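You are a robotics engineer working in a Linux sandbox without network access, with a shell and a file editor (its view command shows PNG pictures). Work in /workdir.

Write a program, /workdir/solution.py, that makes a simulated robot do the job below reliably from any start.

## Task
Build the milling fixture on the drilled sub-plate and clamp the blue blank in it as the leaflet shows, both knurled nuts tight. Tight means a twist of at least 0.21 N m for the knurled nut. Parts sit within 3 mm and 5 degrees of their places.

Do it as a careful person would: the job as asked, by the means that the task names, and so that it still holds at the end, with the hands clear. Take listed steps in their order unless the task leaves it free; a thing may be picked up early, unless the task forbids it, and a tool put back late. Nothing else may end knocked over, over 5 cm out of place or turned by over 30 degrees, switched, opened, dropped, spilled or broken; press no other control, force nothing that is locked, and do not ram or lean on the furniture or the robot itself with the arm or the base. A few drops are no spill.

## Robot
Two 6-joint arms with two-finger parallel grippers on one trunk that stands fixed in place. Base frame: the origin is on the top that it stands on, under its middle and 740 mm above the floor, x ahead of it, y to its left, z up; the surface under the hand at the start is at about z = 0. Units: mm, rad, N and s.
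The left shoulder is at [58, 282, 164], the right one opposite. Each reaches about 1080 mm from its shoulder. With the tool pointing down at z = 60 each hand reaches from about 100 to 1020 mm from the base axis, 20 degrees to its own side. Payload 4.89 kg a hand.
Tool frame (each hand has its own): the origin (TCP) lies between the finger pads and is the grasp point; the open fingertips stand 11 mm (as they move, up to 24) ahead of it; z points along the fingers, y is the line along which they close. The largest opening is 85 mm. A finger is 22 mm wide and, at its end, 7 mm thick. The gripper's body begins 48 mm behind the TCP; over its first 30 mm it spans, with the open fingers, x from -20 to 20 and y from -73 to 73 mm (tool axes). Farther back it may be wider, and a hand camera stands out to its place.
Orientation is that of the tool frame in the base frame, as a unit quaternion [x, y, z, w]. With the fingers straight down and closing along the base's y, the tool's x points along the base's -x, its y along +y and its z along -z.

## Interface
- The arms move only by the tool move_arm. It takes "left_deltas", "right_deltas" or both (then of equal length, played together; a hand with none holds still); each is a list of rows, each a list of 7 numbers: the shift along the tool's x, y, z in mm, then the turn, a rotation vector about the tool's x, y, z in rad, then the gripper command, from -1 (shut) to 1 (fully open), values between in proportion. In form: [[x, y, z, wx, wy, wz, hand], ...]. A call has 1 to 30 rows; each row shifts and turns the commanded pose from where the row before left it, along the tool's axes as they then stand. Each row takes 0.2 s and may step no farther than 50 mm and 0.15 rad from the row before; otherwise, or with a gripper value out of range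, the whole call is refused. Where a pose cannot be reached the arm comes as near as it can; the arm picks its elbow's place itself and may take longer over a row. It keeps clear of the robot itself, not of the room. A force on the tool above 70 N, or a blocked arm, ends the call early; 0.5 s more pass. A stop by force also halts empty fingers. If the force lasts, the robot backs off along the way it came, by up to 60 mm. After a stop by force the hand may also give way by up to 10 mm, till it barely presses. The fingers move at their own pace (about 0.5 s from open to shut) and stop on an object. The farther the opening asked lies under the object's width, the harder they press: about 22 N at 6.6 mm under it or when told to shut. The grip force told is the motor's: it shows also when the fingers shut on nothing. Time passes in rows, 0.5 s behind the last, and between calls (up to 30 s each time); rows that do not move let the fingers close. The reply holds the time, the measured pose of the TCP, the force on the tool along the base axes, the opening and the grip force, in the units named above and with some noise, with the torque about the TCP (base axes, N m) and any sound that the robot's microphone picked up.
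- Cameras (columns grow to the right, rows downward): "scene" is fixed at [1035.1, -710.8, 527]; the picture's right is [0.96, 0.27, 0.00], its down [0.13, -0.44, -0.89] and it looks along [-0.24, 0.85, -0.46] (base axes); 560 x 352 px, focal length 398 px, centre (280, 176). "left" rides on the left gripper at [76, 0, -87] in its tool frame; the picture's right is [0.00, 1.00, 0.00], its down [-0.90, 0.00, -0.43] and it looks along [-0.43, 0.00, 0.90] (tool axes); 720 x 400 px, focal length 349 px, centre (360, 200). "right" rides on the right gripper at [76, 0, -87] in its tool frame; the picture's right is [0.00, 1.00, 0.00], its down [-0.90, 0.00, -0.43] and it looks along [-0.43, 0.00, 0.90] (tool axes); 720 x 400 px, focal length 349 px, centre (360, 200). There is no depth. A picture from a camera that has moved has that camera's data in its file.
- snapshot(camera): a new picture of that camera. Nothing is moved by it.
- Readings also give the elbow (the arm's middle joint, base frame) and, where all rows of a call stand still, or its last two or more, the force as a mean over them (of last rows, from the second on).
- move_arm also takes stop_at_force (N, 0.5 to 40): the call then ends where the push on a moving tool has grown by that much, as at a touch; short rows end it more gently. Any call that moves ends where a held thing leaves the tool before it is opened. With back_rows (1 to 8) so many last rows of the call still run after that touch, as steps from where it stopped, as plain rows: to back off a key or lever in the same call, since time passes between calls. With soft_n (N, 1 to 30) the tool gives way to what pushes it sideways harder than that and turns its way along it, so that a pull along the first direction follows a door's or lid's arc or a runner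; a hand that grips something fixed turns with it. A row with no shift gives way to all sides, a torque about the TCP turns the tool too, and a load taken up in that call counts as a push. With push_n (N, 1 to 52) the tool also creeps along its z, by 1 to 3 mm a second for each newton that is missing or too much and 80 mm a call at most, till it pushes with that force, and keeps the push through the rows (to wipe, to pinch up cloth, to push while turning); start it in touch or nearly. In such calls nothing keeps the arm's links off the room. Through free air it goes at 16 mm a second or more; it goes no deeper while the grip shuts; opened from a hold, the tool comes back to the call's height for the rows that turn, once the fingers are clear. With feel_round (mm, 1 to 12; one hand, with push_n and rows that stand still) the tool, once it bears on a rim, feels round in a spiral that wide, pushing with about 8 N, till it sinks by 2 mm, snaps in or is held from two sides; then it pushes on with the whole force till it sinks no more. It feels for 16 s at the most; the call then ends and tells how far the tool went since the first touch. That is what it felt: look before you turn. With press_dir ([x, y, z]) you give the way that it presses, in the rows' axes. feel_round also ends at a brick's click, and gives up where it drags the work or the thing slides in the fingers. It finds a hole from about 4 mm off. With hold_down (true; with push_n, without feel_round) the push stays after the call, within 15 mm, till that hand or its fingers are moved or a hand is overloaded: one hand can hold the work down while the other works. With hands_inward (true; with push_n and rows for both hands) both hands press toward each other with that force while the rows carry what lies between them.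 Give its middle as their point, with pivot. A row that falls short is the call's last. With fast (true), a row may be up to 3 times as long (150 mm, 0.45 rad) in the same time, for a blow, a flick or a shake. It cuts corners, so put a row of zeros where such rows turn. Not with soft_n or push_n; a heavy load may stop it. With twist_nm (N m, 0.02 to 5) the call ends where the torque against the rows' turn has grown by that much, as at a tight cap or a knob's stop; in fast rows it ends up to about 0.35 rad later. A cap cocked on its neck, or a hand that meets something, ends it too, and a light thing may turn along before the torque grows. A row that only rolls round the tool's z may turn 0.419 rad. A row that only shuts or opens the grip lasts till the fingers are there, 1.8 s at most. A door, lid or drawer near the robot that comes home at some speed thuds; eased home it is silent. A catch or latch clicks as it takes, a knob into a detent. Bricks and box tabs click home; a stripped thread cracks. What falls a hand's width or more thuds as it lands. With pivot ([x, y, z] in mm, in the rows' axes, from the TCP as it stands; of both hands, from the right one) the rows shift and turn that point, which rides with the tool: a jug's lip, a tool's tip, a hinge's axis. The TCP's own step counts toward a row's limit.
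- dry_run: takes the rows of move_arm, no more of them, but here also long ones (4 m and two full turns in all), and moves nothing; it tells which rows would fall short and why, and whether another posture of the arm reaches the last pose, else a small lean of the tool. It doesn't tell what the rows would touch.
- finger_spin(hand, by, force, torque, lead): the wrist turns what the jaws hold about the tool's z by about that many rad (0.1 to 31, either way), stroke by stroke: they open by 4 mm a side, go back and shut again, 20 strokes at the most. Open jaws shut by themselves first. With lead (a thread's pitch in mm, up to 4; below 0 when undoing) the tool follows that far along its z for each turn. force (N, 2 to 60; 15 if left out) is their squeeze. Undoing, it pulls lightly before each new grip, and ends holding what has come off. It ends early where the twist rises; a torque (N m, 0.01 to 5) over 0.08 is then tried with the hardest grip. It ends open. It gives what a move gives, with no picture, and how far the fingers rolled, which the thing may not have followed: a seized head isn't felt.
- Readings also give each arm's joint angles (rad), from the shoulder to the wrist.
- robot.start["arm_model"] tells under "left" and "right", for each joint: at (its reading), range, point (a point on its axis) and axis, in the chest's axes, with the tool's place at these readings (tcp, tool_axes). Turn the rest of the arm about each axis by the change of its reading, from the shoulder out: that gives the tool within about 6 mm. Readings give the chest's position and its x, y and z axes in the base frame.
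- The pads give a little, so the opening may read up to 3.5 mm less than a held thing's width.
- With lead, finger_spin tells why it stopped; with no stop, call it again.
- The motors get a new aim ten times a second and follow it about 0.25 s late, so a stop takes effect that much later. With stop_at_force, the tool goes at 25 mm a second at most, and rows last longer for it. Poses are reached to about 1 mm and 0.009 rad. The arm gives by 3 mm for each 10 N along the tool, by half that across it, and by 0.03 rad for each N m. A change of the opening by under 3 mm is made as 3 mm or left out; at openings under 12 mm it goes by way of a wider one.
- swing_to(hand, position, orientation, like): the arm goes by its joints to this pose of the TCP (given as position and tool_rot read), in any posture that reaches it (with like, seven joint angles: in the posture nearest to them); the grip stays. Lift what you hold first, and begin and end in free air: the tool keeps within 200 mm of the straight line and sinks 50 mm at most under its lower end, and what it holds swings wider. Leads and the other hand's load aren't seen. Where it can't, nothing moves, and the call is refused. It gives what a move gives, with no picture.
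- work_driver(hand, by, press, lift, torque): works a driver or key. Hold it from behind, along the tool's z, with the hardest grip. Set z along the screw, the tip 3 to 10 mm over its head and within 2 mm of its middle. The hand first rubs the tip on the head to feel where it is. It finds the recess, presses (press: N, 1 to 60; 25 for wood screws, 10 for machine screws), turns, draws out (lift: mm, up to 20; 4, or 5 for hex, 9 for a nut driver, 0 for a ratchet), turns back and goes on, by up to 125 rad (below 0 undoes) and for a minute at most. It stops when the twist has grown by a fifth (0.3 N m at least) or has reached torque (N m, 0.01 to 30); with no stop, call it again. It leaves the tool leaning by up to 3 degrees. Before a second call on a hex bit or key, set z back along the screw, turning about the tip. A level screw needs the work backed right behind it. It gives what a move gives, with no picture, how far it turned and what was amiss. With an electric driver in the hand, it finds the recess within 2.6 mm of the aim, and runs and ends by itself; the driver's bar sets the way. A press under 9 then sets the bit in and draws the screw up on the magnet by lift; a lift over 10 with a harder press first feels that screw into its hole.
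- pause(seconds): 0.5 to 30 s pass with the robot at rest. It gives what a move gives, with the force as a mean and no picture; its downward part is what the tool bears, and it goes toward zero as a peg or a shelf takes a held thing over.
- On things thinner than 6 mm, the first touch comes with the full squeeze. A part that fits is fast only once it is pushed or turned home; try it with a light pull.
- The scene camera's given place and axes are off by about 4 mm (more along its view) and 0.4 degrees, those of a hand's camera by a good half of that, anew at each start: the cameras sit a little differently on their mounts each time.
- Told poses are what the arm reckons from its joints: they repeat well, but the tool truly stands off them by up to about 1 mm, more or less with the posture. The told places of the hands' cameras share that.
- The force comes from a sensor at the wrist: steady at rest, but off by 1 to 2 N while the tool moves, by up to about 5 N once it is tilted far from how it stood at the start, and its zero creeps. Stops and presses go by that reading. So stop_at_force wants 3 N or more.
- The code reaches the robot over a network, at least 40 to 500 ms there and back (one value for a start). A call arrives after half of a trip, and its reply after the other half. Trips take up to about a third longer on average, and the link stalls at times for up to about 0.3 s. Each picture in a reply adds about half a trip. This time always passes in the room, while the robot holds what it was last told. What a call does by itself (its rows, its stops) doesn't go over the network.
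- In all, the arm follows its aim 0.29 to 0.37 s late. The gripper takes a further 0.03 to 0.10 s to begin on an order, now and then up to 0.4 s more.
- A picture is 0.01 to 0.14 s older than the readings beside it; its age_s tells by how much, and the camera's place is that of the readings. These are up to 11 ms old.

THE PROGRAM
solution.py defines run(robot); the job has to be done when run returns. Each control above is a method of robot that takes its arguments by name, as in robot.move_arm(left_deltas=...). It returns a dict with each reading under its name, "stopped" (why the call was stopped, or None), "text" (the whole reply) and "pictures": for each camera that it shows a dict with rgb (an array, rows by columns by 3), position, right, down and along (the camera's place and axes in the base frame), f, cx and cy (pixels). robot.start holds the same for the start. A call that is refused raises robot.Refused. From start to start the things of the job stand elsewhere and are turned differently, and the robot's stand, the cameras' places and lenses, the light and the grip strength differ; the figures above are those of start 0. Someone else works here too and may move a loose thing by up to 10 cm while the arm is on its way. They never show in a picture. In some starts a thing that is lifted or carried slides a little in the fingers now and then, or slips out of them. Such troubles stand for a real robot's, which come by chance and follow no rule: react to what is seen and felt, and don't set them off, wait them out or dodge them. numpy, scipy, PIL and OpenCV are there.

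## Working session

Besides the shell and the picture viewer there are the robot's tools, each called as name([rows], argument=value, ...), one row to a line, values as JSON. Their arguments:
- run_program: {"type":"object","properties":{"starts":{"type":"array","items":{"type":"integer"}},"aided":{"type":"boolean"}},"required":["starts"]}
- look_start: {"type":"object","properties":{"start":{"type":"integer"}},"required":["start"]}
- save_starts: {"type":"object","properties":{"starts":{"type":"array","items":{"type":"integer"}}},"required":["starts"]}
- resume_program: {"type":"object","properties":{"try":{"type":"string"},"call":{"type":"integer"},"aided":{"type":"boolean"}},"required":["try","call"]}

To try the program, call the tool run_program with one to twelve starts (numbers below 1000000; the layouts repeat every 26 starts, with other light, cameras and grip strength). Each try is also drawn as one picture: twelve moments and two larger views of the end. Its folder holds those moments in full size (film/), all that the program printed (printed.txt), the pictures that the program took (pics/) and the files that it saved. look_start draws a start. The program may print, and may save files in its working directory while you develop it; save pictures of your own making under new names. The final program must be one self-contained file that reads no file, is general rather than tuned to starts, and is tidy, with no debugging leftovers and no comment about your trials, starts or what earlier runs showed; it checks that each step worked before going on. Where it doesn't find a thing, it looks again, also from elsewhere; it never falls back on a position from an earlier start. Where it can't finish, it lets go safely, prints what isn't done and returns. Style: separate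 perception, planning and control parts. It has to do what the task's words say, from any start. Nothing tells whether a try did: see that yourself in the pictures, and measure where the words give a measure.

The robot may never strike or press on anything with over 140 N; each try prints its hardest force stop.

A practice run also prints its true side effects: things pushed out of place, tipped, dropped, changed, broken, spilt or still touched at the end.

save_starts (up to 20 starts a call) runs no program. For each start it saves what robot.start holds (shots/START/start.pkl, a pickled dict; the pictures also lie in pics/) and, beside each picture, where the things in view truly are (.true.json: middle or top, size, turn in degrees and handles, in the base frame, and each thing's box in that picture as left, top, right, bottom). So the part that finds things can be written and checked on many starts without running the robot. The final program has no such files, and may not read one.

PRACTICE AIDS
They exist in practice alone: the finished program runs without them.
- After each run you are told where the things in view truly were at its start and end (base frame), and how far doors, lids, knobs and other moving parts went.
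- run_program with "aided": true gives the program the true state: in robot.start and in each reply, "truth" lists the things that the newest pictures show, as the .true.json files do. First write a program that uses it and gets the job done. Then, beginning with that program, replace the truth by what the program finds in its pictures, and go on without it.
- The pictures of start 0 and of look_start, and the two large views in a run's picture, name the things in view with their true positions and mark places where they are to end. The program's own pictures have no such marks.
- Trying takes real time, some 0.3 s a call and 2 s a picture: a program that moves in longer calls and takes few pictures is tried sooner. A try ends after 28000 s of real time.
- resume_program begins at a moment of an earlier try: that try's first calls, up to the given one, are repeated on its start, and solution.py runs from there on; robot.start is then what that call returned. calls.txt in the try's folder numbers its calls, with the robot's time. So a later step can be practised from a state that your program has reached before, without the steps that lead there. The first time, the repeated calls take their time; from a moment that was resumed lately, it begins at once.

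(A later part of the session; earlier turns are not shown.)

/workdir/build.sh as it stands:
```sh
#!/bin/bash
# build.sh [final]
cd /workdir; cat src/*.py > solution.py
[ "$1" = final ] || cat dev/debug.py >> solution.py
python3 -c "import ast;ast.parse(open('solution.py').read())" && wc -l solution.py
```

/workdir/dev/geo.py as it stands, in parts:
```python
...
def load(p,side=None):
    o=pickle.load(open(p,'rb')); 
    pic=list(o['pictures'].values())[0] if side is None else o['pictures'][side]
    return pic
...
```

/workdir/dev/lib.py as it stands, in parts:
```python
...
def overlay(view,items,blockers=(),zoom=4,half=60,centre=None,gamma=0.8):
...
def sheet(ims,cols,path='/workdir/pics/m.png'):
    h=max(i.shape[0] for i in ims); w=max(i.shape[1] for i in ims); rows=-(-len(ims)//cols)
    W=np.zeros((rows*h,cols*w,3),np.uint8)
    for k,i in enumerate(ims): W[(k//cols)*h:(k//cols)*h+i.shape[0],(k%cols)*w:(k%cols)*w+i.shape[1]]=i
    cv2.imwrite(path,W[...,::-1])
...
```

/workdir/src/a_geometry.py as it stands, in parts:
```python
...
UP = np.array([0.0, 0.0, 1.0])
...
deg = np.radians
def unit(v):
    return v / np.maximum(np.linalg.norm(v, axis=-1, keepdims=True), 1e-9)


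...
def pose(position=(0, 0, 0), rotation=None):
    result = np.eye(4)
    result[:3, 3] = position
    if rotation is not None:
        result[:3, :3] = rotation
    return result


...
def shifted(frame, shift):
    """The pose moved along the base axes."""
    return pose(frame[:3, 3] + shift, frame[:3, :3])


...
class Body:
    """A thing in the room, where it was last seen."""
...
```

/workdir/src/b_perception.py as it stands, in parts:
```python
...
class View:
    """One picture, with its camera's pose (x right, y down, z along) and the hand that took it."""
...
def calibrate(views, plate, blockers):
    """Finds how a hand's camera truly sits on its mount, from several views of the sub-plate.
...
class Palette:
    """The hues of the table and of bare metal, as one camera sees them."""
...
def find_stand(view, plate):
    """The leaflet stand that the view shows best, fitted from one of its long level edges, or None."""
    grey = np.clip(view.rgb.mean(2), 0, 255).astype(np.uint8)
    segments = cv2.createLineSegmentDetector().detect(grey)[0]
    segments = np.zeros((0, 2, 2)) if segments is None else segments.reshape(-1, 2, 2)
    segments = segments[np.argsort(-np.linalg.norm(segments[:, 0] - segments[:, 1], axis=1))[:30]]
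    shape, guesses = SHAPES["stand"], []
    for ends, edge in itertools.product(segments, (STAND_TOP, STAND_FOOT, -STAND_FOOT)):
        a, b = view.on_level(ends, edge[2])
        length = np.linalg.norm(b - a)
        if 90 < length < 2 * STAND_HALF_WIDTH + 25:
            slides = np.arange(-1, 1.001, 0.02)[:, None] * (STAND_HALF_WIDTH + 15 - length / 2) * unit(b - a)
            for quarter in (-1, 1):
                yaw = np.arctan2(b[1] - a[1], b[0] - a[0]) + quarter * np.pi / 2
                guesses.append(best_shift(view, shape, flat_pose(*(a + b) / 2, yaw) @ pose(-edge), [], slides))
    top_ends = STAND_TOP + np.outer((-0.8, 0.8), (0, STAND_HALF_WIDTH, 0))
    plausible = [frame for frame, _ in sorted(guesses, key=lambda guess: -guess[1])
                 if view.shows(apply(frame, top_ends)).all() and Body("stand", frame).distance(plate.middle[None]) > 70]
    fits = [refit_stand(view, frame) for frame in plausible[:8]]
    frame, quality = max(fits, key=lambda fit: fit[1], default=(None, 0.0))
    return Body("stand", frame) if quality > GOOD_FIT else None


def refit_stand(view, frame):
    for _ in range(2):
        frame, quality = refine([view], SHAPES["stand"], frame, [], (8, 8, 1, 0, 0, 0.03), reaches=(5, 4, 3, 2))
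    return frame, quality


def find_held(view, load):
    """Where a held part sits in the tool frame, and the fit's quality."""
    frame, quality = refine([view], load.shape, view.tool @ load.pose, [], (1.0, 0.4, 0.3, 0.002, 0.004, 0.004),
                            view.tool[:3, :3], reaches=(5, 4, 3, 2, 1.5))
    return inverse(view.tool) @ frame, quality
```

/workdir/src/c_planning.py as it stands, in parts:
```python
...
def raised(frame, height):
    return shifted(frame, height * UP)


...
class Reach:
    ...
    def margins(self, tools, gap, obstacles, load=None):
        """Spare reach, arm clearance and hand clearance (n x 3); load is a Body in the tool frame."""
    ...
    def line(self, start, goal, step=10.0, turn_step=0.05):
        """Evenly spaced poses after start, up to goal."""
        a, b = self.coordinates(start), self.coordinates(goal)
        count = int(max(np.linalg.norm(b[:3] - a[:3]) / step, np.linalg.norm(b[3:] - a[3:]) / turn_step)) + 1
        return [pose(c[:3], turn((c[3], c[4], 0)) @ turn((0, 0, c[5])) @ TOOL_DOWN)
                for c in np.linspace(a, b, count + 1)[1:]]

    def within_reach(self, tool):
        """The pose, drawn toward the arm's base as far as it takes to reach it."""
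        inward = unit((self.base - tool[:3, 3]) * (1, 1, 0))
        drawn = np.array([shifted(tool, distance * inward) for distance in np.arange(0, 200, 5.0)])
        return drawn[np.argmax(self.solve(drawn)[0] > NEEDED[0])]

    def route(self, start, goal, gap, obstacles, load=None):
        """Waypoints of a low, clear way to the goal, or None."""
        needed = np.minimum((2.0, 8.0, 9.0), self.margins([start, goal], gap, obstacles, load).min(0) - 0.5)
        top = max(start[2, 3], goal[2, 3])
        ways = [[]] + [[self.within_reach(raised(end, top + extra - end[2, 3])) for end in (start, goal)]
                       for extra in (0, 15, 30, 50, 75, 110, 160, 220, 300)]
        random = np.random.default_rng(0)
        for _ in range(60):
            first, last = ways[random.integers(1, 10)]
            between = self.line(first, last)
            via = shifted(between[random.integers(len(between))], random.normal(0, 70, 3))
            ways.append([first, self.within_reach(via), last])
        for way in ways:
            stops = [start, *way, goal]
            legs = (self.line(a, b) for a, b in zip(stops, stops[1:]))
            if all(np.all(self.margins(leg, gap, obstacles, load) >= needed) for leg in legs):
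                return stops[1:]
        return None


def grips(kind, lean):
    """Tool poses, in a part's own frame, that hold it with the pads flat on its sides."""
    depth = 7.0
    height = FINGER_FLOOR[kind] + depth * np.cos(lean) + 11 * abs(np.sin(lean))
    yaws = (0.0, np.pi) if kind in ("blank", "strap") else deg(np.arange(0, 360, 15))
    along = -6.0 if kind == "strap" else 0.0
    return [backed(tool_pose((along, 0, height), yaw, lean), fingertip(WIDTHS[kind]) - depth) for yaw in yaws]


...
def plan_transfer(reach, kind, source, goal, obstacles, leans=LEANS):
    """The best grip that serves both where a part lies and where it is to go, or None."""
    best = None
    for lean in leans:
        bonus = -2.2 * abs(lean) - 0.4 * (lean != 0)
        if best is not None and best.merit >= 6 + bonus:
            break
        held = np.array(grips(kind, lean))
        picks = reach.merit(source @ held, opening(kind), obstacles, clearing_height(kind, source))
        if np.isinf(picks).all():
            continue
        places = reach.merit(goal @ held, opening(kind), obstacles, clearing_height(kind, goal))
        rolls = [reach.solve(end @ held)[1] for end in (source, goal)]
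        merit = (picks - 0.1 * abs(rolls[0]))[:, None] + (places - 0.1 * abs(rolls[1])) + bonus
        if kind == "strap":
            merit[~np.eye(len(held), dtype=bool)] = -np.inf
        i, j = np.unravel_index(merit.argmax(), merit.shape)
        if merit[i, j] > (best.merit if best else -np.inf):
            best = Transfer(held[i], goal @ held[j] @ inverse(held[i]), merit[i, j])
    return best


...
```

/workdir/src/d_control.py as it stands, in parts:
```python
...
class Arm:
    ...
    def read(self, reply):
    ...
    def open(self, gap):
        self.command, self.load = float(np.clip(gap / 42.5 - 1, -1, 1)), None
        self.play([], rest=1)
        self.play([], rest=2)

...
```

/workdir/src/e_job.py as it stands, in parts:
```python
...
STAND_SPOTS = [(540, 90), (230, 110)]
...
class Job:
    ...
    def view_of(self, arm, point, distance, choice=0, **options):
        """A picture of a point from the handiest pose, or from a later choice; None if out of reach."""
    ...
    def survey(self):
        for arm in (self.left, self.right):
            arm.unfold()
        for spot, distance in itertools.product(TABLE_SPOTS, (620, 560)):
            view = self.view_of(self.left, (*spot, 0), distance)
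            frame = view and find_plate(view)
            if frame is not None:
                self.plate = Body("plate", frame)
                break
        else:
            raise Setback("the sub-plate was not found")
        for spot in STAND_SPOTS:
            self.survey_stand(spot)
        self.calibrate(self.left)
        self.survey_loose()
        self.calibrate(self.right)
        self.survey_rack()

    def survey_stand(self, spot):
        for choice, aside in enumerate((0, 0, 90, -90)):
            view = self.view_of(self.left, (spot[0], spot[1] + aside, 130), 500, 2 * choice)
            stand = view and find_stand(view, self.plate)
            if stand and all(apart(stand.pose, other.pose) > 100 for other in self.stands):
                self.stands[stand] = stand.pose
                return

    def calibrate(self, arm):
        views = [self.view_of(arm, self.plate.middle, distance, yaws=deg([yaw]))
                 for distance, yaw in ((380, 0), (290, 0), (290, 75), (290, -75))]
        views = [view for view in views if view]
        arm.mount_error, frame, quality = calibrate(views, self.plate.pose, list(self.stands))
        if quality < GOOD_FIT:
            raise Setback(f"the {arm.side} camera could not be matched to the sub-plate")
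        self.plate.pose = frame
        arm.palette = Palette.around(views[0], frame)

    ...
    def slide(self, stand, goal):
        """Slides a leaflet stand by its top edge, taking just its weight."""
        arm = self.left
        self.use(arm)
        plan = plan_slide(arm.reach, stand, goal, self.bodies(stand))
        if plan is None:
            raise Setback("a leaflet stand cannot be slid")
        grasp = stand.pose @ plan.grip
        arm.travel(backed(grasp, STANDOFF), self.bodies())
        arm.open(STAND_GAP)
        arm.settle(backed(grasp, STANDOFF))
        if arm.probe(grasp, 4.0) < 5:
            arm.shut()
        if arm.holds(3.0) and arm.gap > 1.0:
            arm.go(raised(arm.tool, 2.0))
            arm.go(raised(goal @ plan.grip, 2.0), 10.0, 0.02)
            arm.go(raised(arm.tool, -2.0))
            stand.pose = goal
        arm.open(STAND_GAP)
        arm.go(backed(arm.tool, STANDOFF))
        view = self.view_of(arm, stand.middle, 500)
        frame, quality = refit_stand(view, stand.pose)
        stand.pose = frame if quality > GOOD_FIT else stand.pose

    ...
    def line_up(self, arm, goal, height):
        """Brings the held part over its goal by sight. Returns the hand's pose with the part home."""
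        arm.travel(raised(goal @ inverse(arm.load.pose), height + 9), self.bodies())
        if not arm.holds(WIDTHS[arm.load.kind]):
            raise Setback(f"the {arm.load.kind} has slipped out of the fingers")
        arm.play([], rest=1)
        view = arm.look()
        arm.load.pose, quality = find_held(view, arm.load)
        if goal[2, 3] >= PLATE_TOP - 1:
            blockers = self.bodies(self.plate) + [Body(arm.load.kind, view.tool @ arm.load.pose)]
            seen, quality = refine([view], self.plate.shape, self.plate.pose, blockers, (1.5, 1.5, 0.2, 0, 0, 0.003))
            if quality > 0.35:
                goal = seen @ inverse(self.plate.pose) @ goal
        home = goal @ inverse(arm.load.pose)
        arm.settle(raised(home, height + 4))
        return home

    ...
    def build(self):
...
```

View /workdir/runs/013_start26/film.png

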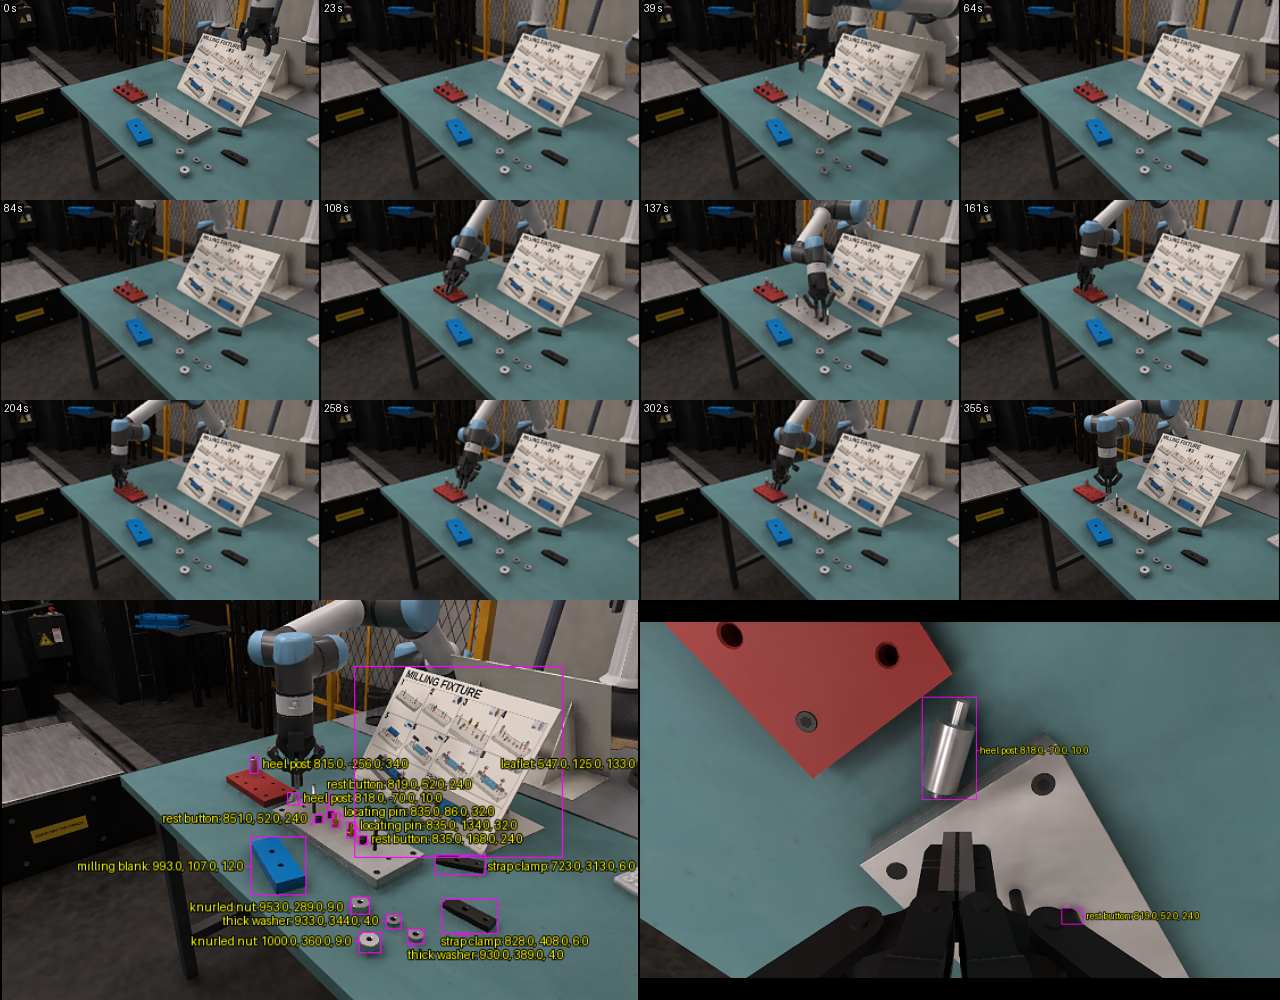

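```bash
cd /workdir && cat > dev/lg <<'EOF'
#!/bin/bash
# lg run-dir-glob [sed range]
sed -n "${2:-1,\$}p" /workdir/runs/$1/log.txt | sed 's/; the commanded pose.*//; s/stopped in row/STOP/; s/the force on the tool changed by as much as was asked//; s/(right hand)://; s/(left hand)://; s/move_arm//; s/the [a-z]* tool went since the first touch/went/; s/t0\.0//g; s/(\.\.) [0-9.]* [0-9.]*//; s/   */ /g; s/prior None//; s/stop_at_force/saf/; s/\[ */[/g; s/it sank and bears again, or is held from two sides/sank/' | cut -c1-${W:-210}
EOF
chmod +x dev/lg; dev/lg 013_start26 '41,$'; tail -8 runs/013_start26/calls.txt | cut -c1-250
```

```text
[137 267] find_held v25 pin[6.2 0. 28.8]y103.3t28.0 => ([6.1 0.6 28.8]y103.3t28.0 0.41)  world [834.6 135.8 44.6]y119.9t0.1TRUTH [834.0, 135.0, 53.0] y-148.0 t4 z[32.0, 74.0] 
[138 269] line_up right [834.4 134.4 24. ]y120.1 12.00 => [830. 128.7 52.2]y-135.0t28.0 
[139 271] {'saf': 5.0} [829.4, 129.0, 61.3] f [-1.4, 0.7, -1.4] tq [0.09, -0.06, -0.02] gap 16.1 STOP 6 
[140 275] {'push_n': 10.0, 'feel_round': 4.0} [829.3, 128.1, 51.5] f [0.5, -0.7, 0.7] tq [0.03, -0.03, 0.01] gap 16.1 went: [-0.4, -0.2, -10.5] STOP 4 sank
[144 280] locate v26 pin [834.4 134.4 24. ]y120.1 => ([834.8 134.6 24. ]y120.1 0.55) TRUTH [835.0, 134.0, 32.0] y-147.0 t0 z[12.0, 52.0] 
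[144 280] > pick right pin[814.2 -168.1 18. ]y89.9 [0. 6.3 28.4]y90.0t21.0
[150 290] locate v27 pin [814.2 -168.1 18. ]y89.9 => ([815. -167.6 18. ]y89.9 0.66) TRUTH [815.0, -168.0, 26.0] y-180.0 t0 z[6.0, 46.0] 
[153 298] {'saf': 6.0} [808.8, -168.1, 46.4] f [0.3, 0.3, -0.4] tq [-0.09, 0.0, -0.05] gap 27.6
[157 304] > put right [834.4 86.4 24. ]y150.1
[162 314] find_held v28 pin[4.7 0. 29.1]y90.0t21.0 => ([4.5 0.3 29.1]y89.9t21.0 0.46)  world [834.3 88.1 45.1]y150.2t0.3TRUTH [834.0, 87.0, 54.0] y-119.0 t3 z[33.0, 74.0] 
[165 319] line_up right [834.4 86.4 24. ]y150.1 12.00 => [832.2 80.8 52.5]y-120.0t21.0 
[166 322] {'saf': 5.0} [831.6, 80.9, 52.6] f [-0.8, -1.2, 4.2] tq [0.15, 0.03, 0.04] gap 16.1
[170 328] locate v29 pin [834.4 86.4 24. ]y150.1 => ([834.7 86.3 24. ]y150.1 0.54) TRUTH [835.0, 86.0, 32.0] y-119.0 t0 z[12.0, 52.0] 
[170 328] > pick right post[814.5 -212.2 18. ]y89.9 [0. 0. 36.3]y120.0
[176 338] locate v30 post [814.5 -212.2 18. ]y89.9 => ([814.7 -211.9 18. ]y89.9 0.54) TRUTH [815.0, -212.0, 34.0] y-180.0 t0 z[6.0, 61.0] 
[179 346] {'saf': 6.0} [814.2, -211.4, 54.4] f [-0.5, -0.3, 0.4] tq [0.02, -0.06, 0.01] gap 32.4
[183 352] > put right [834.5 -17.6 24. ]y120.1
[184 355] {} [832.3, -46.8, 81.1] f [-0.8, -0.1, 0.3] tq [-0.02, -0.14, -0.02] gap 0.0 STOP 8 the held thing left the tool
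[184 355] !! line_up the right arm was stopped on its way: STOP 8 the held thing left the tool
[184 355] !! put the right arm was stopped on its way: STOP 8 the held thing left the tool
[184 355] END cpu 17
177 340.8 s move_arm
178 342.3 s move_arm
179 345.9 s move_arm
180 347.4 s move_arm
181 348.8 s move_arm
182 350.1 s move_arm
183 352.5 s move_arm
184 355.1 s move_arm
```

```bash
cd /workdir
python3 - <<'EOF'
p='/workdir/src/c_planning.py'; s=open(p).read()
s=s.replace("bonus = -2.2 * abs(lean) - 0.4 * (lean != 0)","bonus = -1.8 * abs(lean) - 3.0 * max(0.0, lean - 0.1) - 0.4 * (lean != 0)")
s=s.replace("        if best is not None and best.merit >= 6 + bonus:\n            break","        if best is not None and best.merit >= 6 + bonus:\n            continue")
open(p,'w').write(s)
p='/workdir/src/b_perception.py'; s=open(p).read()
s=s.replace("(1.0, 0.4, 0.3, 0.002, 0.004, 0.004)","(1.0, 0.4, 0.3, 0.002, 0.03, 0.004)")
open(p,'w').write(s)
p='/workdir/src/e_job.py'; s=open(p).read()
s=s.replace("(1.5, 1.5, 0.2, 0, 0, 0.003)","(1.5, 1.5, 0.7, 0, 0, 0.003)")
s=s.replace('''        views = [self.view_of(arm, self.plate.middle, distance, yaws=deg([yaw]))
                 for distance, yaw in ((380, 0), (290, 0), (290, 75), (290, -75))]''','''        toward = unit((self.plate.middle - arm.reach.base) * (1, 1, 0))
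        heading = np.arctan2(toward[1], toward[0])
        views = [self.view_of(arm, self.plate.middle - 45 * toward, distance, yaws=[heading + deg(yaw)])
                 for distance, yaw in ((360, 0), (260, 0), (260, 70), (260, -70))]''')
open(p,'w').write(s)
EOF
python3 dev/t9.py 0 | head -8; ./build.sh
```

```text
layout 0
  button (58.0, 0.0) R m3.5 lean35 yaw -75>-120 [ 68. 168.][73.  9.]
  button (-58.0, 16.0) R m4.8 lean14 yaw -60>-75 [ 65. 118.][40. 29.]
  button (-58.0, -16.0) R m4.1 lean-7 yaw -0>45 [128. 127.][27.  9.]
  pin (24.0, 0.0) R m4.1 lean35 yaw -60>-120 [ 68. 112.][84. 29.]
  pin (-24.0, 0.0) R m4.6 lean21 yaw 75>-105 [64. 60.][61. 30.]
  post (128.0, 0.0) R m5.8 lean0 yaw 30>60 [132. 106.][42. 35.] | L m3.9 lean21 yaw 105>120 [91. 12.][183.  31.]
  post (-128.0, 0.0) R m5.8 lean0 yaw 0>60 [143. 128.][42. 35.]
1445 solution.py
```

run_program(starts=[27], aided=true)

```text
start 27: the program ran to its end; ended at 146 s after 88 calls; force stops 0; side effects: none; picture: runs/014_start27/film.png
truly, at the start (base frame, mm): heel post middle [815.0, -256.0, 34.0], turned -180.0 degrees; heel post middle [815.0, -212.0, 34.0], turned -180.0 degrees; locating pin middle [815.0, -168.0, 26.0], turned -180.0 degrees; locating pin middle [815.0, -124.0, 26.0], turned -180.0 degrees; rest button middle [865.0, -256.0, 18.0], turned -180.0 degrees; rest button middle [865.0, -212.0, 18.0], turned -180.0 degrees; rest button middle [865.0, -168.0, 18.0], turned -180.0 degrees; milling blank middle [973.0, 156.0, 12.0], turned 102.0 degrees; strap clamp middle [706.0, 395.0, 6.0], turned 58.0 degrees; thick washer middle [934.0, 335.0, 4.0], turned 163.0 degrees; strap clamp middle [723.0, 273.0, 6.0], turned 85.0 degrees; thick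 washer middle [981.0, 397.0, 4.0], turned 173.0 degrees; knurled nut middle [825.0, 389.0, 9.0], turned 167.0 degrees; knurled nut middle [829.0, 442.0, 9.0], turned -173.0 degrees; leaflet middle [565.0, 113.0, 133.0], turned 91.0 degrees
truly, at the end (base frame, mm): heel post middle [815.0, -256.0, 34.0], turned -180.0 degrees; heel post middle [815.0, -212.0, 34.0], turned -180.0 degrees; locating pin middle [815.0, -168.0, 26.0], turned -180.0 degrees; locating pin middle [815.0, -124.0, 26.0], turned -180.0 degrees; rest button middle [865.0, -256.0, 18.0], turned -180.0 degrees; rest button middle [819.0, 52.0, 24.0], turned 167.0 degrees; milling blank middle [973.0, 156.0, 12.0], turned 102.0 degrees; strap clamp middle [706.0, 395.0, 6.0], turned 58.0 degrees; thick washer middle [934.0, 335.0, 4.0], turned 163.0 degrees; strap clamp middle [723.0, 273.0, 6.0], turned 85.0 degrees; thick washer middle [981.0, 397.0, 4.0], turned 173.0 degrees; knurled nut middle [825.0, 389.0, 9.0], turned 167.0 degrees; knurled nut middle [829.0, 442.0, 9.0], turned -173.0 degrees; leaflet middle [565.0, 113.0, 133.0], turned 91.0 degrees
Not done: no clear way for the right arm
```

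```bash
cd /workdir && dev/lg 014_start27
```

```text
[6 12] find_plate => [830.6 109.4 0. ]y90.1 
[9 16] find_stand v2 plate[830.6 109.4 0. ]y90.1 => stand[560.2 111.9 11.4]y1.4 
[12 20] find_stand v3 plate[830.6 109.4 0. ]y90.1 => stand[210.5 103.2 1.5]y-179.9 
[24 41] calibrate => ([0.2 1.1 6.9]y-0.1t0.1 [834.5 110.5 -0. ]y90.1 0.70) 
[24 41] > survey_loose 
[27 46] find_loose => ((0.78 blank[972. 156.7 -0. ]y101.8) (0.70 strap[722.5 272.7 -0. ]y-94.7) (0.59 strap[704.4 393.7 -0. ]y-122.1) (0.66 nut[823.7 388.8 -0. ]y24.2) (0.76 nut[828. 442.2 -0. ]y119.8)) 
[30 50] find_loose => ((0.81 blank[972.9 157. -0. ]y101.9) (0.74 strap[723.6 273.1 -0. ]y-95.0) (0.81 nut[824.3 388.7 -0. ]y164.6) (0.72 nut[828.3 441.3 -0. ]y120.4) (0.76 washer[933.4 335.9 0. ]y120.4) (0.68 w
[33 54] find_loose => ((0.73 strap[723.1 274.2 0. ]y-94.5) (0.59 strap[705.5 394.9 -0. ]y-122.1) (0.72 nut[824.3 389.6 -0. ]y29.8)) 
[36 60] find_loose => ((0.72 blank[972.1 157. -0. ]y101.8) (0.58 washer[636. -111.5 -0. ]y84.0)) 
[39 64] find_loose => ((0.72 strap[723.7 273.5 -0. ]y-95.0) (0.79 washer[934.2 336.4 0. ]y179.8) (0.77 nut[824.5 388.9 -0. ]y179.9) (0.63 washer[981.2 397.1 0. ]y179.9) (0.73 strap[705.4 394.3 -0. ]y-122.1) (0.
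[42 69] find_loose => ((0.75 blank[971.8 157.1 -0. ]y101.9)) 
[45 74] find_loose => ((0.74 strap[723.6 274.3 -0. ]y-94.9) (0.78 washer[934. 337.1 0. ]y179.9) (0.68 nut[824.4 389.9 -0. ]y153.3) (0.74 washer[980.1 398.4 0. ]y137.3) (0.80 strap[705.6 395.7 -0. ]y-122.2) (0.7
[58 98] calibrate => ([2.5 0.8 3.8]y0.1t0.2 [834.7 109.3 0. ]y89.9 0.75) 
[61 103] find_rack => rack[839.4 -190.1 -0. ]y89.7 
[64 106] find_pegs => (post[814.6 -255.7 18. ]y89.7 post[814.4 -211.8 18. ]y89.7 pin[814.6 -123.9 18. ]y89.7 pin[814.4 -168. 18. ]y89.7 button[864.6 -256.2 18. ]y89.7 button[864.5 -212. 18. ]y89.7 button[864.7 
[64 106] > pick right button[864.7 -168. 18. ]y89.7 [-3.7 -2.1 28. ]y30.0t14.0
[68 113] locate v21 button [864.7 -168. 18. ]y89.7 => ([864.6 -168.1 18. ]y89.7 0.81) TRUTH [865.0, -168.0, 18.0] y-180.0 t0 z[6.0, 30.0] 
[70 118] {'saf': 6.0} [866.3, -171.2, 46.4] f [-0.1, 0.5, 0.4] tq [-0.08, -0.01, 0.03] gap 28.5
[74 124] > put right [818.6 51.3 24. ]y74.9
[79 132] find_held v22 button[-2.3 -0. 28.2]y30.8t14.0 => ([-1.9 -0.3 28.3]y30.8t14.5 0.71)  world [818.4 50.4 44.8]y75.0t0.3TRUTH [819.0, 50.0, 45.0] y166.0 t2 z[33.0, 57.0] 
[82 137] line_up right [818.6 51.3 24. ]y74.9 12.00 => [820.6 46.5 51.6]y105.1t14.5 
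[83 138] {'saf': 5.0} [819.9, 47.0, 61.8] f [-1.3, 1.2, 0.7] tq [-0.02, -0.01, 0.01] gap 16.1 STOP 5 
[84 141] {'push_n': 10.0, 'feel_round': 4.0} [819.8, 47.1, 51.8] f [-0.4, 1.4, 1.4] tq [-0.09, -0.02, 0.0] gap 16.1 went: [-0.2, 0.1, -10.0] STOP 4 sank
[88 146] locate v23 button [818.6 51.3 24. ]y74.9 => ([818.5 52. 24. ]y74.9 0.72) TRUTH [819.0, 52.0, 24.0] y167.0 t0 z[12.0, 36.0] 
[88 146] > pick left button[818.5 52. 24. ]y74.9 [0. 2.1 27.2]y90.0t7.0
[88 146] !! pick no clear way for the right arm
[88 146] END cpu 15
```

```bash
cd /workdir && python3 - <<'EOF'
p='/workdir/src/c_planning.py'; s=open(p).read()
a=s.index('    def within_reach'); b=s.index('def grips(')
s=s[:a]+'''    def route(self, start, goal, gap, obstacles, load=None):
        """Waypoints of a short, clear way to the goal, or None."""
        needed = np.minimum((2.0, 8.0, 9.0), self.margins([start, goal], gap, obstacles, load).min(0) - 0.5)

        def clear(a, b):
            poses = self.line(a, b)
            return all(np.all(self.margins(some, gap, obstacles, load) >= needed) for some in (poses[::5], poses))

        def exits(end):
            inward = unit((self.base - end[:3, 3]) * (1, 1, 0))
            spots = [shifted(end, height * UP + share * height * inward) for share in (0, 0.5, 1.2)
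                     for height in (12, 25, 40, 60, 85, 120, 170, 230, 300) if end[2, 3] + height < 560]
            return [end] + [spot for spot in spots if clear(end, spot)]

        def length(stops):
            steps = np.diff([stop[:3, 3] for stop in stops], axis=0)
            return np.linalg.norm(steps, axis=1).sum()

        if clear(start, goal):
            return [goal]
        for first, last in sorted(itertools.product(exits(start), exits(goal)),
                                  key=lambda pair: length([start, *pair, goal])):
            if clear(first, last):
                return [stop for stop in (first, last) if stop is not start and stop is not goal] + [goal]
        return None


'''+s[b:]
open(p,'w').write(s)
p='/workdir/src/e_job.py'; s=open(p).read()
s=s.replace('''        for spot in STAND_SPOTS:
            self.survey_stand(spot)
        self.calibrate(self.left)
''','''        sightings = [self.survey_stand(spot) for spot in STAND_SPOTS]
        self.calibrate(self.left)
        for stand, view in filter(None, sightings):
            view.camera = view.told @ self.left.mount_error
            self.stands[stand] = stand.pose = refit_stand(view, raised(stand.pose, -stand.pose[2, 3]), 0.2)[0]
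''')
s=s.replace('''                self.stands[stand] = stand.pose
                return
''','''                self.stands[stand] = stand.pose
                return stand, view
        return None
''')
s=s.replace("refit_stand(view, stand.pose)\n","refit_stand(view, stand.pose, 0.2)\n")
open(p,'w').write(s)
p='/workdir/src/b_perception.py'; s=open(p).read()
s=s.replace("refit_stand(view, frame) for","refit_stand(view, frame, 1.0) for").replace("def refit_stand(view, frame):","def refit_stand(view, frame, height_spread):").replace("(8, 8, 1, 0, 0, 0.03), reaches=(5, 4, 3, 2))","(8, 8, height_spread, 0, 0, 0.03),\n                                reaches=(5, 4, 3, 2))")
open(p,'w').write(s)
EOF
cat >> dev/lib.py <<'EOF'
def rv(run,n):
    o=pickle.load(open(glob.glob(f'/workdir/runs/{run}*/v{n}.pkl')[0],'rb')); pic=list(o['pictures'].values())[0]
    v=View(pic,o['err'],o['tool'],o['gap']); v.raw=pic['rgb']; v.truth=o['truth']; v.bodies=[Body(*b[:2]) for b in o['bodies']]
    v.palette=o['palette'] and Palette(*o['palette']); v.load=o['load'] and Body(*o['load']); return v
def full(v,extra=(),zoom=1):
    return overlay(v,[(b.kind,b.pose) for b in list(v.bodies)+list(extra)],zoom=zoom,half=(360,200),centre=(360,200),gamma=1)
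EOF
cat > dev/show.py <<'EOF'
exec(open('/workdir/dev/lib.py').read())
sheet([full(rv(sys.argv[1],n)) for n in sys.argv[2:]],2)
EOF
python3 dev/show.py 014 2 3 4 11; ./build.sh
```

```text
1450 solution.py
```

View /workdir/pics/m.png

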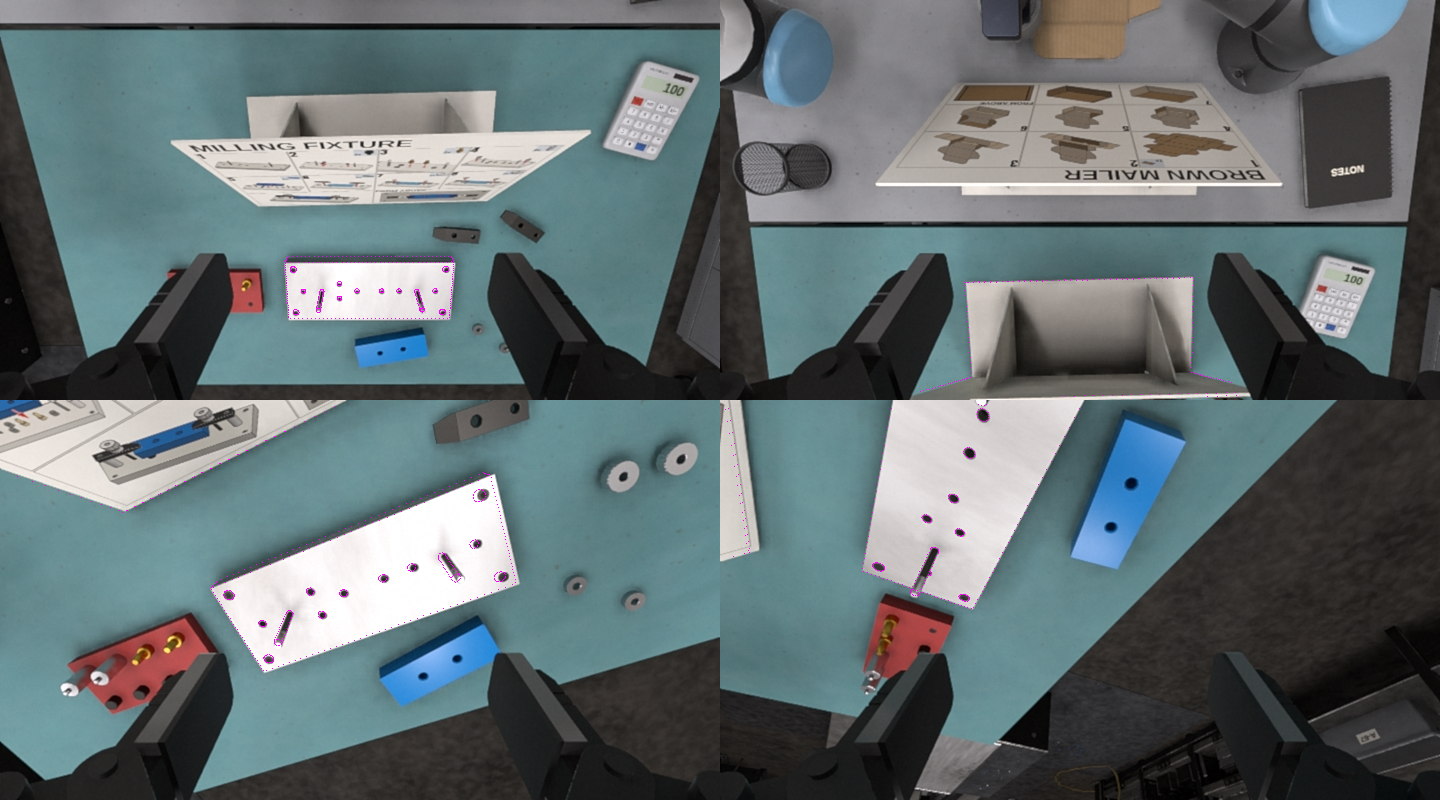

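run_program(starts=[27], aided=true)

```text
start 27: the program ran to its end; ended at 607 s after 307 calls; force stops 0; side effects: sample leaflet was pushed out of place; mill blank is still touched; picture: runs/015_start27/film.png
truly, at the start (base frame, mm): heel post middle [815.0, -256.0, 34.0], turned -180.0 degrees; heel post middle [815.0, -212.0, 34.0], turned -180.0 degrees; locating pin middle [815.0, -168.0, 26.0], turned -180.0 degrees; locating pin middle [815.0, -124.0, 26.0], turned -180.0 degrees; rest button middle [865.0, -256.0, 18.0], turned -180.0 degrees; rest button middle [865.0, -212.0, 18.0], turned -180.0 degrees; rest button middle [865.0, -168.0, 18.0], turned -180.0 degrees; milling blank middle [973.0, 156.0, 12.0], turned 102.0 degrees; strap clamp middle [706.0, 395.0, 6.0], turned 58.0 degrees; thick washer middle [934.0, 335.0, 4.0], turned 163.0 degrees; strap clamp middle [723.0, 273.0, 6.0], turned 85.0 degrees; thick washer middle [981.0, 397.0, 4.0], turned 173.0 degrees; knurled nut middle [825.0, 389.0, 9.0], turned 167.0 degrees; knurled nut middle [829.0, 442.0, 9.0], turned -173.0 degrees; leaflet middle [565.0, 113.0, 133.0], turned 91.0 degrees
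truly, at the end (base frame, mm): heel post middle [835.0, -18.0, 40.0], turned -120.0 degrees; heel post middle [835.0, 238.0, 40.0], turned -137.0 degrees; locating pin middle [835.0, 86.0, 32.0], turned 61.0 degrees; locating pin middle [835.0, 134.0, 32.0], turned 174.0 degrees; rest button middle [851.0, 52.0, 24.0], turned -135.0 degrees; rest button middle [819.0, 52.0, 24.0], turned 166.0 degrees; rest button middle [835.0, 168.0, 24.0], turned 151.0 degrees; milling blank middle [836.0, 111.0, 69.0], turned 90.0 degrees; strap clamp middle [706.0, 395.0, 6.0], turned 58.0 degrees; thick washer middle [934.0, 335.0, 4.0], turned 163.0 degrees; strap clamp middle [723.0, 273.0, 6.0], turned 85.0 degrees; thick washer middle [981.0, 397.0, 4.0], turned 173.0 degrees; knurled nut middle [825.0, 389.0, 9.0], turned 167.0 degrees; knurled nut middle [829.0, 442.0, 9.0], turned -173.0 degrees; leaflet middle [563.0, -110.0, 133.0], turned 92.0 degrees
Not done: the blank does not go home
```

```bash
cd /workdir && dev/lg 015_start27 | grep -n "find_held\|went\|!!" | cut -d: -f2- | head -19; echo; dev/lg 015_start27 | sed -n '/plan_slide/,$p' | tail -32
```

```text
[66 110] find_held v17 button[-7.8 -0. 28.8]y18.1t35.0 => ([-7.3 -0.3 28.9]y18.2t35.7 0.73)  world [834.8 167.4 45.2]y60.2t0.5TRUTH [835.0, 168.0, 45.0] y150.0 t1 z[33.0, 57.0] 
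[69 119] {'push_n': 10.0, 'feel_round': 4.0} [831.5, 157.1, 52.0] f [0.6, 2.0, 0.4] tq [-0.03, -0.06, -0.08] gap 16.1 went: [-0.9, -0.5, 0.0] STOP 4 sank
[88 150] find_held v20 button[-2.8 -0. 27.9]y30.8t14.0 => ([-2.4 -0.5 28. ]y30.8t14.4 0.68)  world [818.8 50.9 44.4]y75.0t0.4TRUTH [819.0, 51.0, 45.0] y165.0 t0 z[33.0, 57.0] 
[110 187] find_held v23 button[0.9 0. 27.5]y90.0t7.0 => ([0.7 -0.5 27.5]y90.0t7.9 0.48)  world [850.6 50.7 45.5]y135.3t0.7TRUTH [851.0, 51.0, 45.0] y-135.0 t0 z[33.0, 58.0] 
[132 225] find_held v26 pin[-6.1 0. 29. ]y33.2t28.0 => ([-6.4 -0.8 29. ]y33.0t27.5 0.67)  world [833.7 132.3 44.7]y30.2t0.6TRUTH [834.0, 132.0, 53.0] y120.0 t2 z[33.0, 73.0] 
[136 233] {'push_n': 10.0, 'feel_round': 4.0} [830.7, 127.8, 52.2] f [-0.8, 1.3, 0.3] tq [-0.11, -0.06, -0.06] gap 16.1 went: [-1.0, 0.3, -10.7] STOP 4 sank
[157 274] find_held v29 pin[-4.5 -0. 28.7]y164.0t21.0 => ([-5. 0.1 28.7]y164.1t19.7 0.50)  world [834.8 83.7 44.5]y-90.1t1.2TRUTH [834.0, 84.0, 53.0] y-1.0 t0 z[33.0, 73.0] 
[178 309] find_held v32 post[-0. 0. 36.9]y120.0 => ([0.4 -0.5 36.9]y120.0t1.5 0.53)  world [835. -19.8 45. ]y119.7t1.5TRUTH [835.0, -19.0, 60.0] y-150.0 t0 z[33.0, 88.0] 
[202 354] find_held v35 post[-8.6 0. 39.6]y164.0t21.0 => ([-7.6 -0. 39.7]y163.9t21.6 0.41)  world [833.4 237.3 44.9]y135.2t0.6TRUTH [834.0, 237.0, 61.0] y-135.0 t1 z[33.0, 89.0] 
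[207 378] {'push_n': 10.0, 'feel_round': 4.0} [833.1, 244.4, 64.0] f [-7.7, 1.8, 9.3] tq [0.07, 0.37, -0.06] gap 20.1 went: [2.0, -0.1, 0.1]
[225 410] find_held v38 post[-0. 0. 36.2]y90.0 => ([0.4 -0.2 36.4]y90.0t0.3 0.51)  world [834.1 -18.9 45. ]y150.0t0.4TRUTH [835.0, -18.0, 61.0] y-120.0 t1 z[33.0, 88.0] 
[285 529] find_held v43 blank[-7.3 0. 27.7]y180.0t28.0 => ([-6.3 0.3 28.2]y-179.9t27.9 0.62)  world [833.3 108.6 60. ]y89.8t0.5TRUTH [834.0, 108.0, 73.0] y90.0 t0 z[61.0, 85.0] 
[290 553] {'push_n': 10.0, 'feel_round': 4.0} [835.0, 119.4, 68.3] f [-0.1, -9.4, 8.0] tq [0.0, 0.26, -0.02] gap 53.9 went: [0.1, 2.5, 0.0]
[294 558] find_held v44 blank[-6.3 0.3 28.2]y-179.9t27.9 => ([-7.4 0.2 28.4]y-180.0t33.0 0.50)  world [834.4 111.1 60.4]y90.0t5.0TRUTH [835.0, 110.0, 70.0] y90.0 t1 z[56.0, 83.0] 
[298 580] {'push_n': 10.0, 'feel_round': 4.0} [835.9, 116.8, 68.7] f [1.6, 0.7, 6.6] tq [0.28, 0.05, -0.04] gap 53.9 went: [1.0, -1.5, -2.7]
[302 584] find_held v45 blank[-7.4 0.2 28.4]y-180.0t33.0 => ([-7.6 -0.1 28.4]y-179.9t33.8 0.49)  world [834.3 110.2 60.2]y89.8t1.2TRUTH [835.0, 110.0, 70.0] y90.0 t3 z[54.0, 86.0] 
[306 605] {'push_n': 10.0, 'feel_round': 4.0} [836.2, 118.9, 69.8] f [-0.9, 0.7, 0.0] tq [-0.09, 0.2, -0.09] gap 53.9 went: [1.7, 0.5, -1.1] STOP 4 sank
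[307 607] !! put the blank does not go home

[233 426] plan_slide => T(m6.0 grip[-57. 0. 265.]y90.0t30.1 goal[210.3 -110. 0.1]y-179.8) 
[238 439] {'saf': 4.0} [267.1, 109.4, 264.5] f [0.1, 0.5, -1.5] tq [-0.04, 0.1, 0.03] gap 49.6
[251 460] > slide stand[564.9 112.2 0.5]y1.5 [564.9 -110. 0.5]y1.5
[251 460] plan_slide => T(m6.0 grip[-57. 0. 265.]y90.0t30.1 goal[564.9 -110. 0.5]y1.5) 
[256 476] {'saf': 4.0} [507.6, 110.8, 265.7] f [0.6, -0.9, 0.7] tq [0.12, 0.16, 0.08] gap 49.9
[269 500] > pick left blank[972.9 157. -0. ]y101.9 [6.3 0. 27.2]y180.0t28.0
[273 508] locate v42 blank [972.9 157. -0. ]y101.9 => ([971.9 156.7 -0.1]y101.9 0.67) TRUTH [973.0, 156.0, 12.0] y102.0 t0 z[0.0, 24.0] 
[276 514] {'saf': 6.0} [971.2, 163.0, 26.6] f [1.3, 0.8, 0.4] tq [-0.08, 0.18, -0.06] gap 66.3
[281 522] > put left [834.7 109.2 36. ]y90.0
[285 529] find_held v43 blank[-7.3 0. 27.7]y180.0t28.0 => ([-6.3 0.3 28.2]y-179.9t27.9 0.62)  world [833.3 108.6 60. ]y89.8t0.5TRUTH [834.0, 108.0, 73.0] y90.0 t0 z[61.0, 85.0] 
[288 533] line_up left [834.7 109.2 36. ]y90.0 16.00 => [834.7 116.5 63.6]y-89.8t27.9 1.7s
[289 536] {'saf': 5.0} [834.7, 116.9, 68.4] f [1.0, 0.7, -0.7] tq [-0.12, 0.13, -0.04] gap 53.9 STOP 10 
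[290 553] {'push_n': 10.0, 'feel_round': 4.0} [835.0, 119.4, 68.3] f [-0.1, -9.4, 8.0] tq [0.0, 0.26, -0.02] gap 53.9 went: [0.1, 2.5, 0.0]
[294 558] find_held v44 blank[-6.3 0.3 28.2]y-179.9t27.9 => ([-7.4 0.2 28.4]y-180.0t33.0 0.50)  world [834.4 111.1 60.4]y90.0t5.0TRUTH [835.0, 110.0, 70.0] y90.0 t1 z[56.0, 83.0] 
[296 560] line_up left [834.7 109.2 36. ]y90.0 16.00 => [834.6 117.8 63.7]y-89.8t33.0 
[297 563] {'saf': 5.0} [834.7, 118.6, 72.2] f [0.9, 1.4, -1.5] tq [-0.1, 0.12, -0.03] gap 53.9 STOP 8 
[298 580] {'push_n': 10.0, 'feel_round': 4.0} [835.9, 116.8, 68.7] f [1.6, 0.7, 6.6] tq [0.28, 0.05, -0.04] gap 53.9 went: [1.0, -1.5, -2.7]
[302 584] find_held v45 blank[-7.4 0.2 28.4]y-180.0t33.0 => ([-7.6 -0.1 28.4]y-179.9t33.8 0.49)  world [834.3 110.2 60.2]y89.8t1.2TRUTH [835.0, 110.0, 70.0] y90.0 t3 z[54.0, 86.0] 
[304 587] line_up left [834.7 109.2 36. ]y90.0 16.00 => [834.1 118.5 63.5]y-89.8t33.8 
[305 590] {'saf': 5.0} [834.5, 118.5, 71.1] f [1.3, 1.6, -1.0] tq [-0.07, 0.11, -0.05] gap 53.9 STOP 9 
[306 605] {'push_n': 10.0, 'feel_round': 4.0} [836.2, 118.9, 69.8] f [-0.9, 0.7, 0.0] tq [-0.09, 0.2, -0.09] gap 53.9 went: [1.7, 0.5, -1.1] STOP 4 sank
[307 607] !! put the blank does not go home
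[307 607] END cpu 24
```

```bash
cd /workdir && cat > dev/t7.py <<'EOF'
exec(open('/workdir/dev/lib.py').read())
ims=[]
for n in (43,44):
    v=rv('015',n); ims.append(full(v,[Body('blank',v.tool@v.load.pose)]))
f=sorted(glob.glob('runs/015_start27/film/*')); print(f)
v=rv('015',26); ims.append(overlay(v,[('pin',v.tool@v.load.pose)],zoom=4,half=(90,50)))
v=rv('015',32); b=[b for b in v.bodies if b.kind=='pin'][1]; ims.append(overlay(v,[('pin',b.pose)],zoom=6,half=(60,33)))
sheet(ims,2)
EOF
python3 dev/t7.py
```

```text
['runs/015_start27/film/00_0s.png', 'runs/015_start27/film/01_25s.png', 'runs/015_start27/film/02_59s.png', 'runs/015_start27/film/03_84s.png', 'runs/015_start27/film/04_109s.png', 'runs/015_start27/film/05_140s.png', 'runs/015_start27/film/06_184s.png', 'runs/015_start27/film/07_233s.png', 'runs/015_start27/film/08_290s.png', 'runs/015_start27/film/09_378s.png', 'runs/015_start27/film/10_506s.png', 'runs/015_start27/film/11_607s.png']
```

View /workdir/pics/m.png

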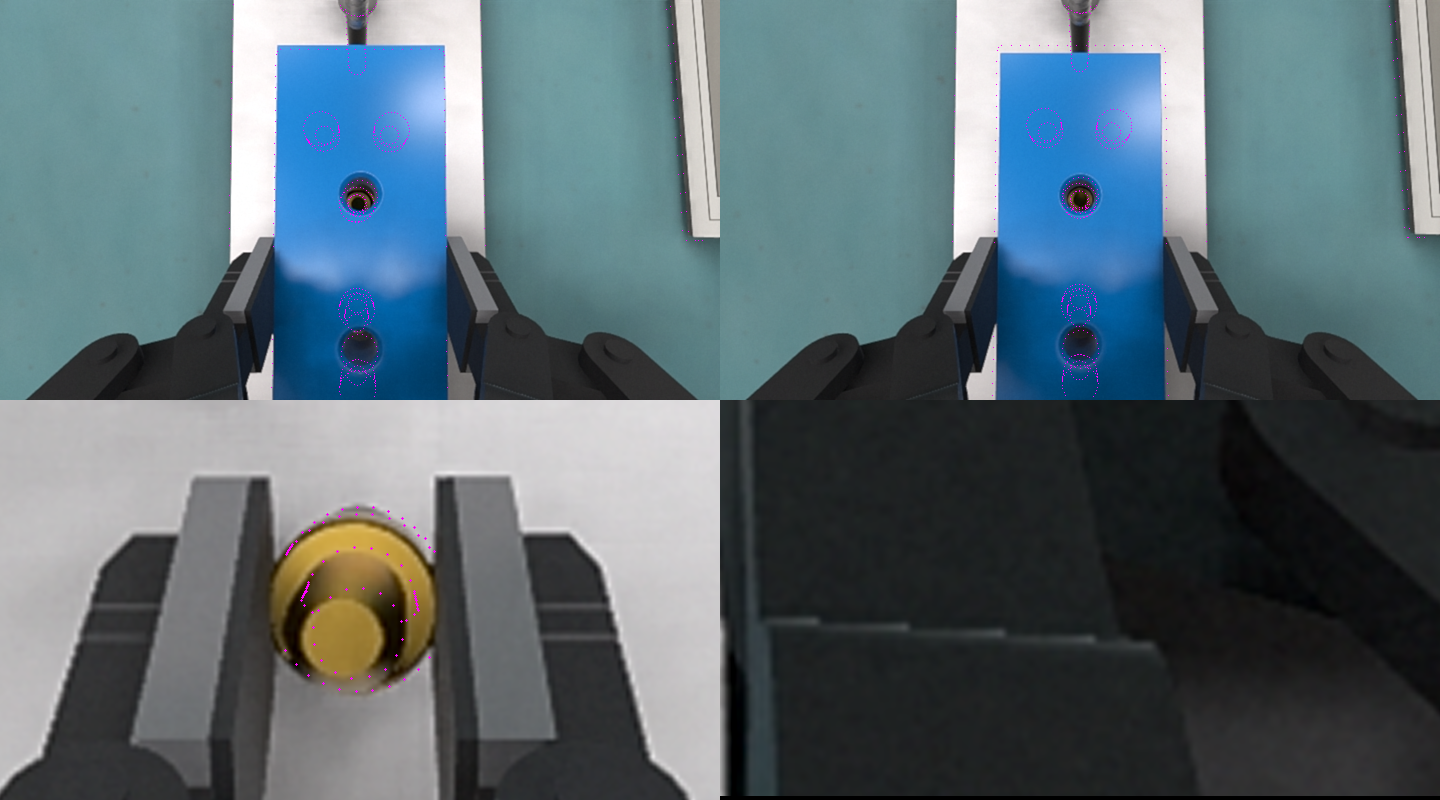

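```bash
cd /workdir && cat src/*.py > solution.py && cat >> solution.py <<'EOF'

np.set_printoptions(precision=1,suppress=True)
def run(robot):
    robot.start.setdefault('arm_model',None)
    print(list(robot.start.keys()), list(robot.start['pictures']))
    def tr(o): return [(t['name'][:5],t['centre'],t['tilt'],t['foot_top_z']) for t in o['truth'] if 'blank' in t['name'] or 'pin' in t['name']]
    o=robot.snapshot(camera='left'); print(tr(o))
    o=robot.move_arm(left_deltas=[[0,0,0,0,0,0,0.6]]*5); print(o['left_position'],o['left_force'],tr(o))
    o=robot.pause(seconds=2); print(tr(o))
    o=robot.move_arm(left_deltas=[[0,0,-10,0,0,0,0.6]]*5); o=robot.snapshot(camera='left'); print(tr(o))
EOF
```

```text
(no output)
```

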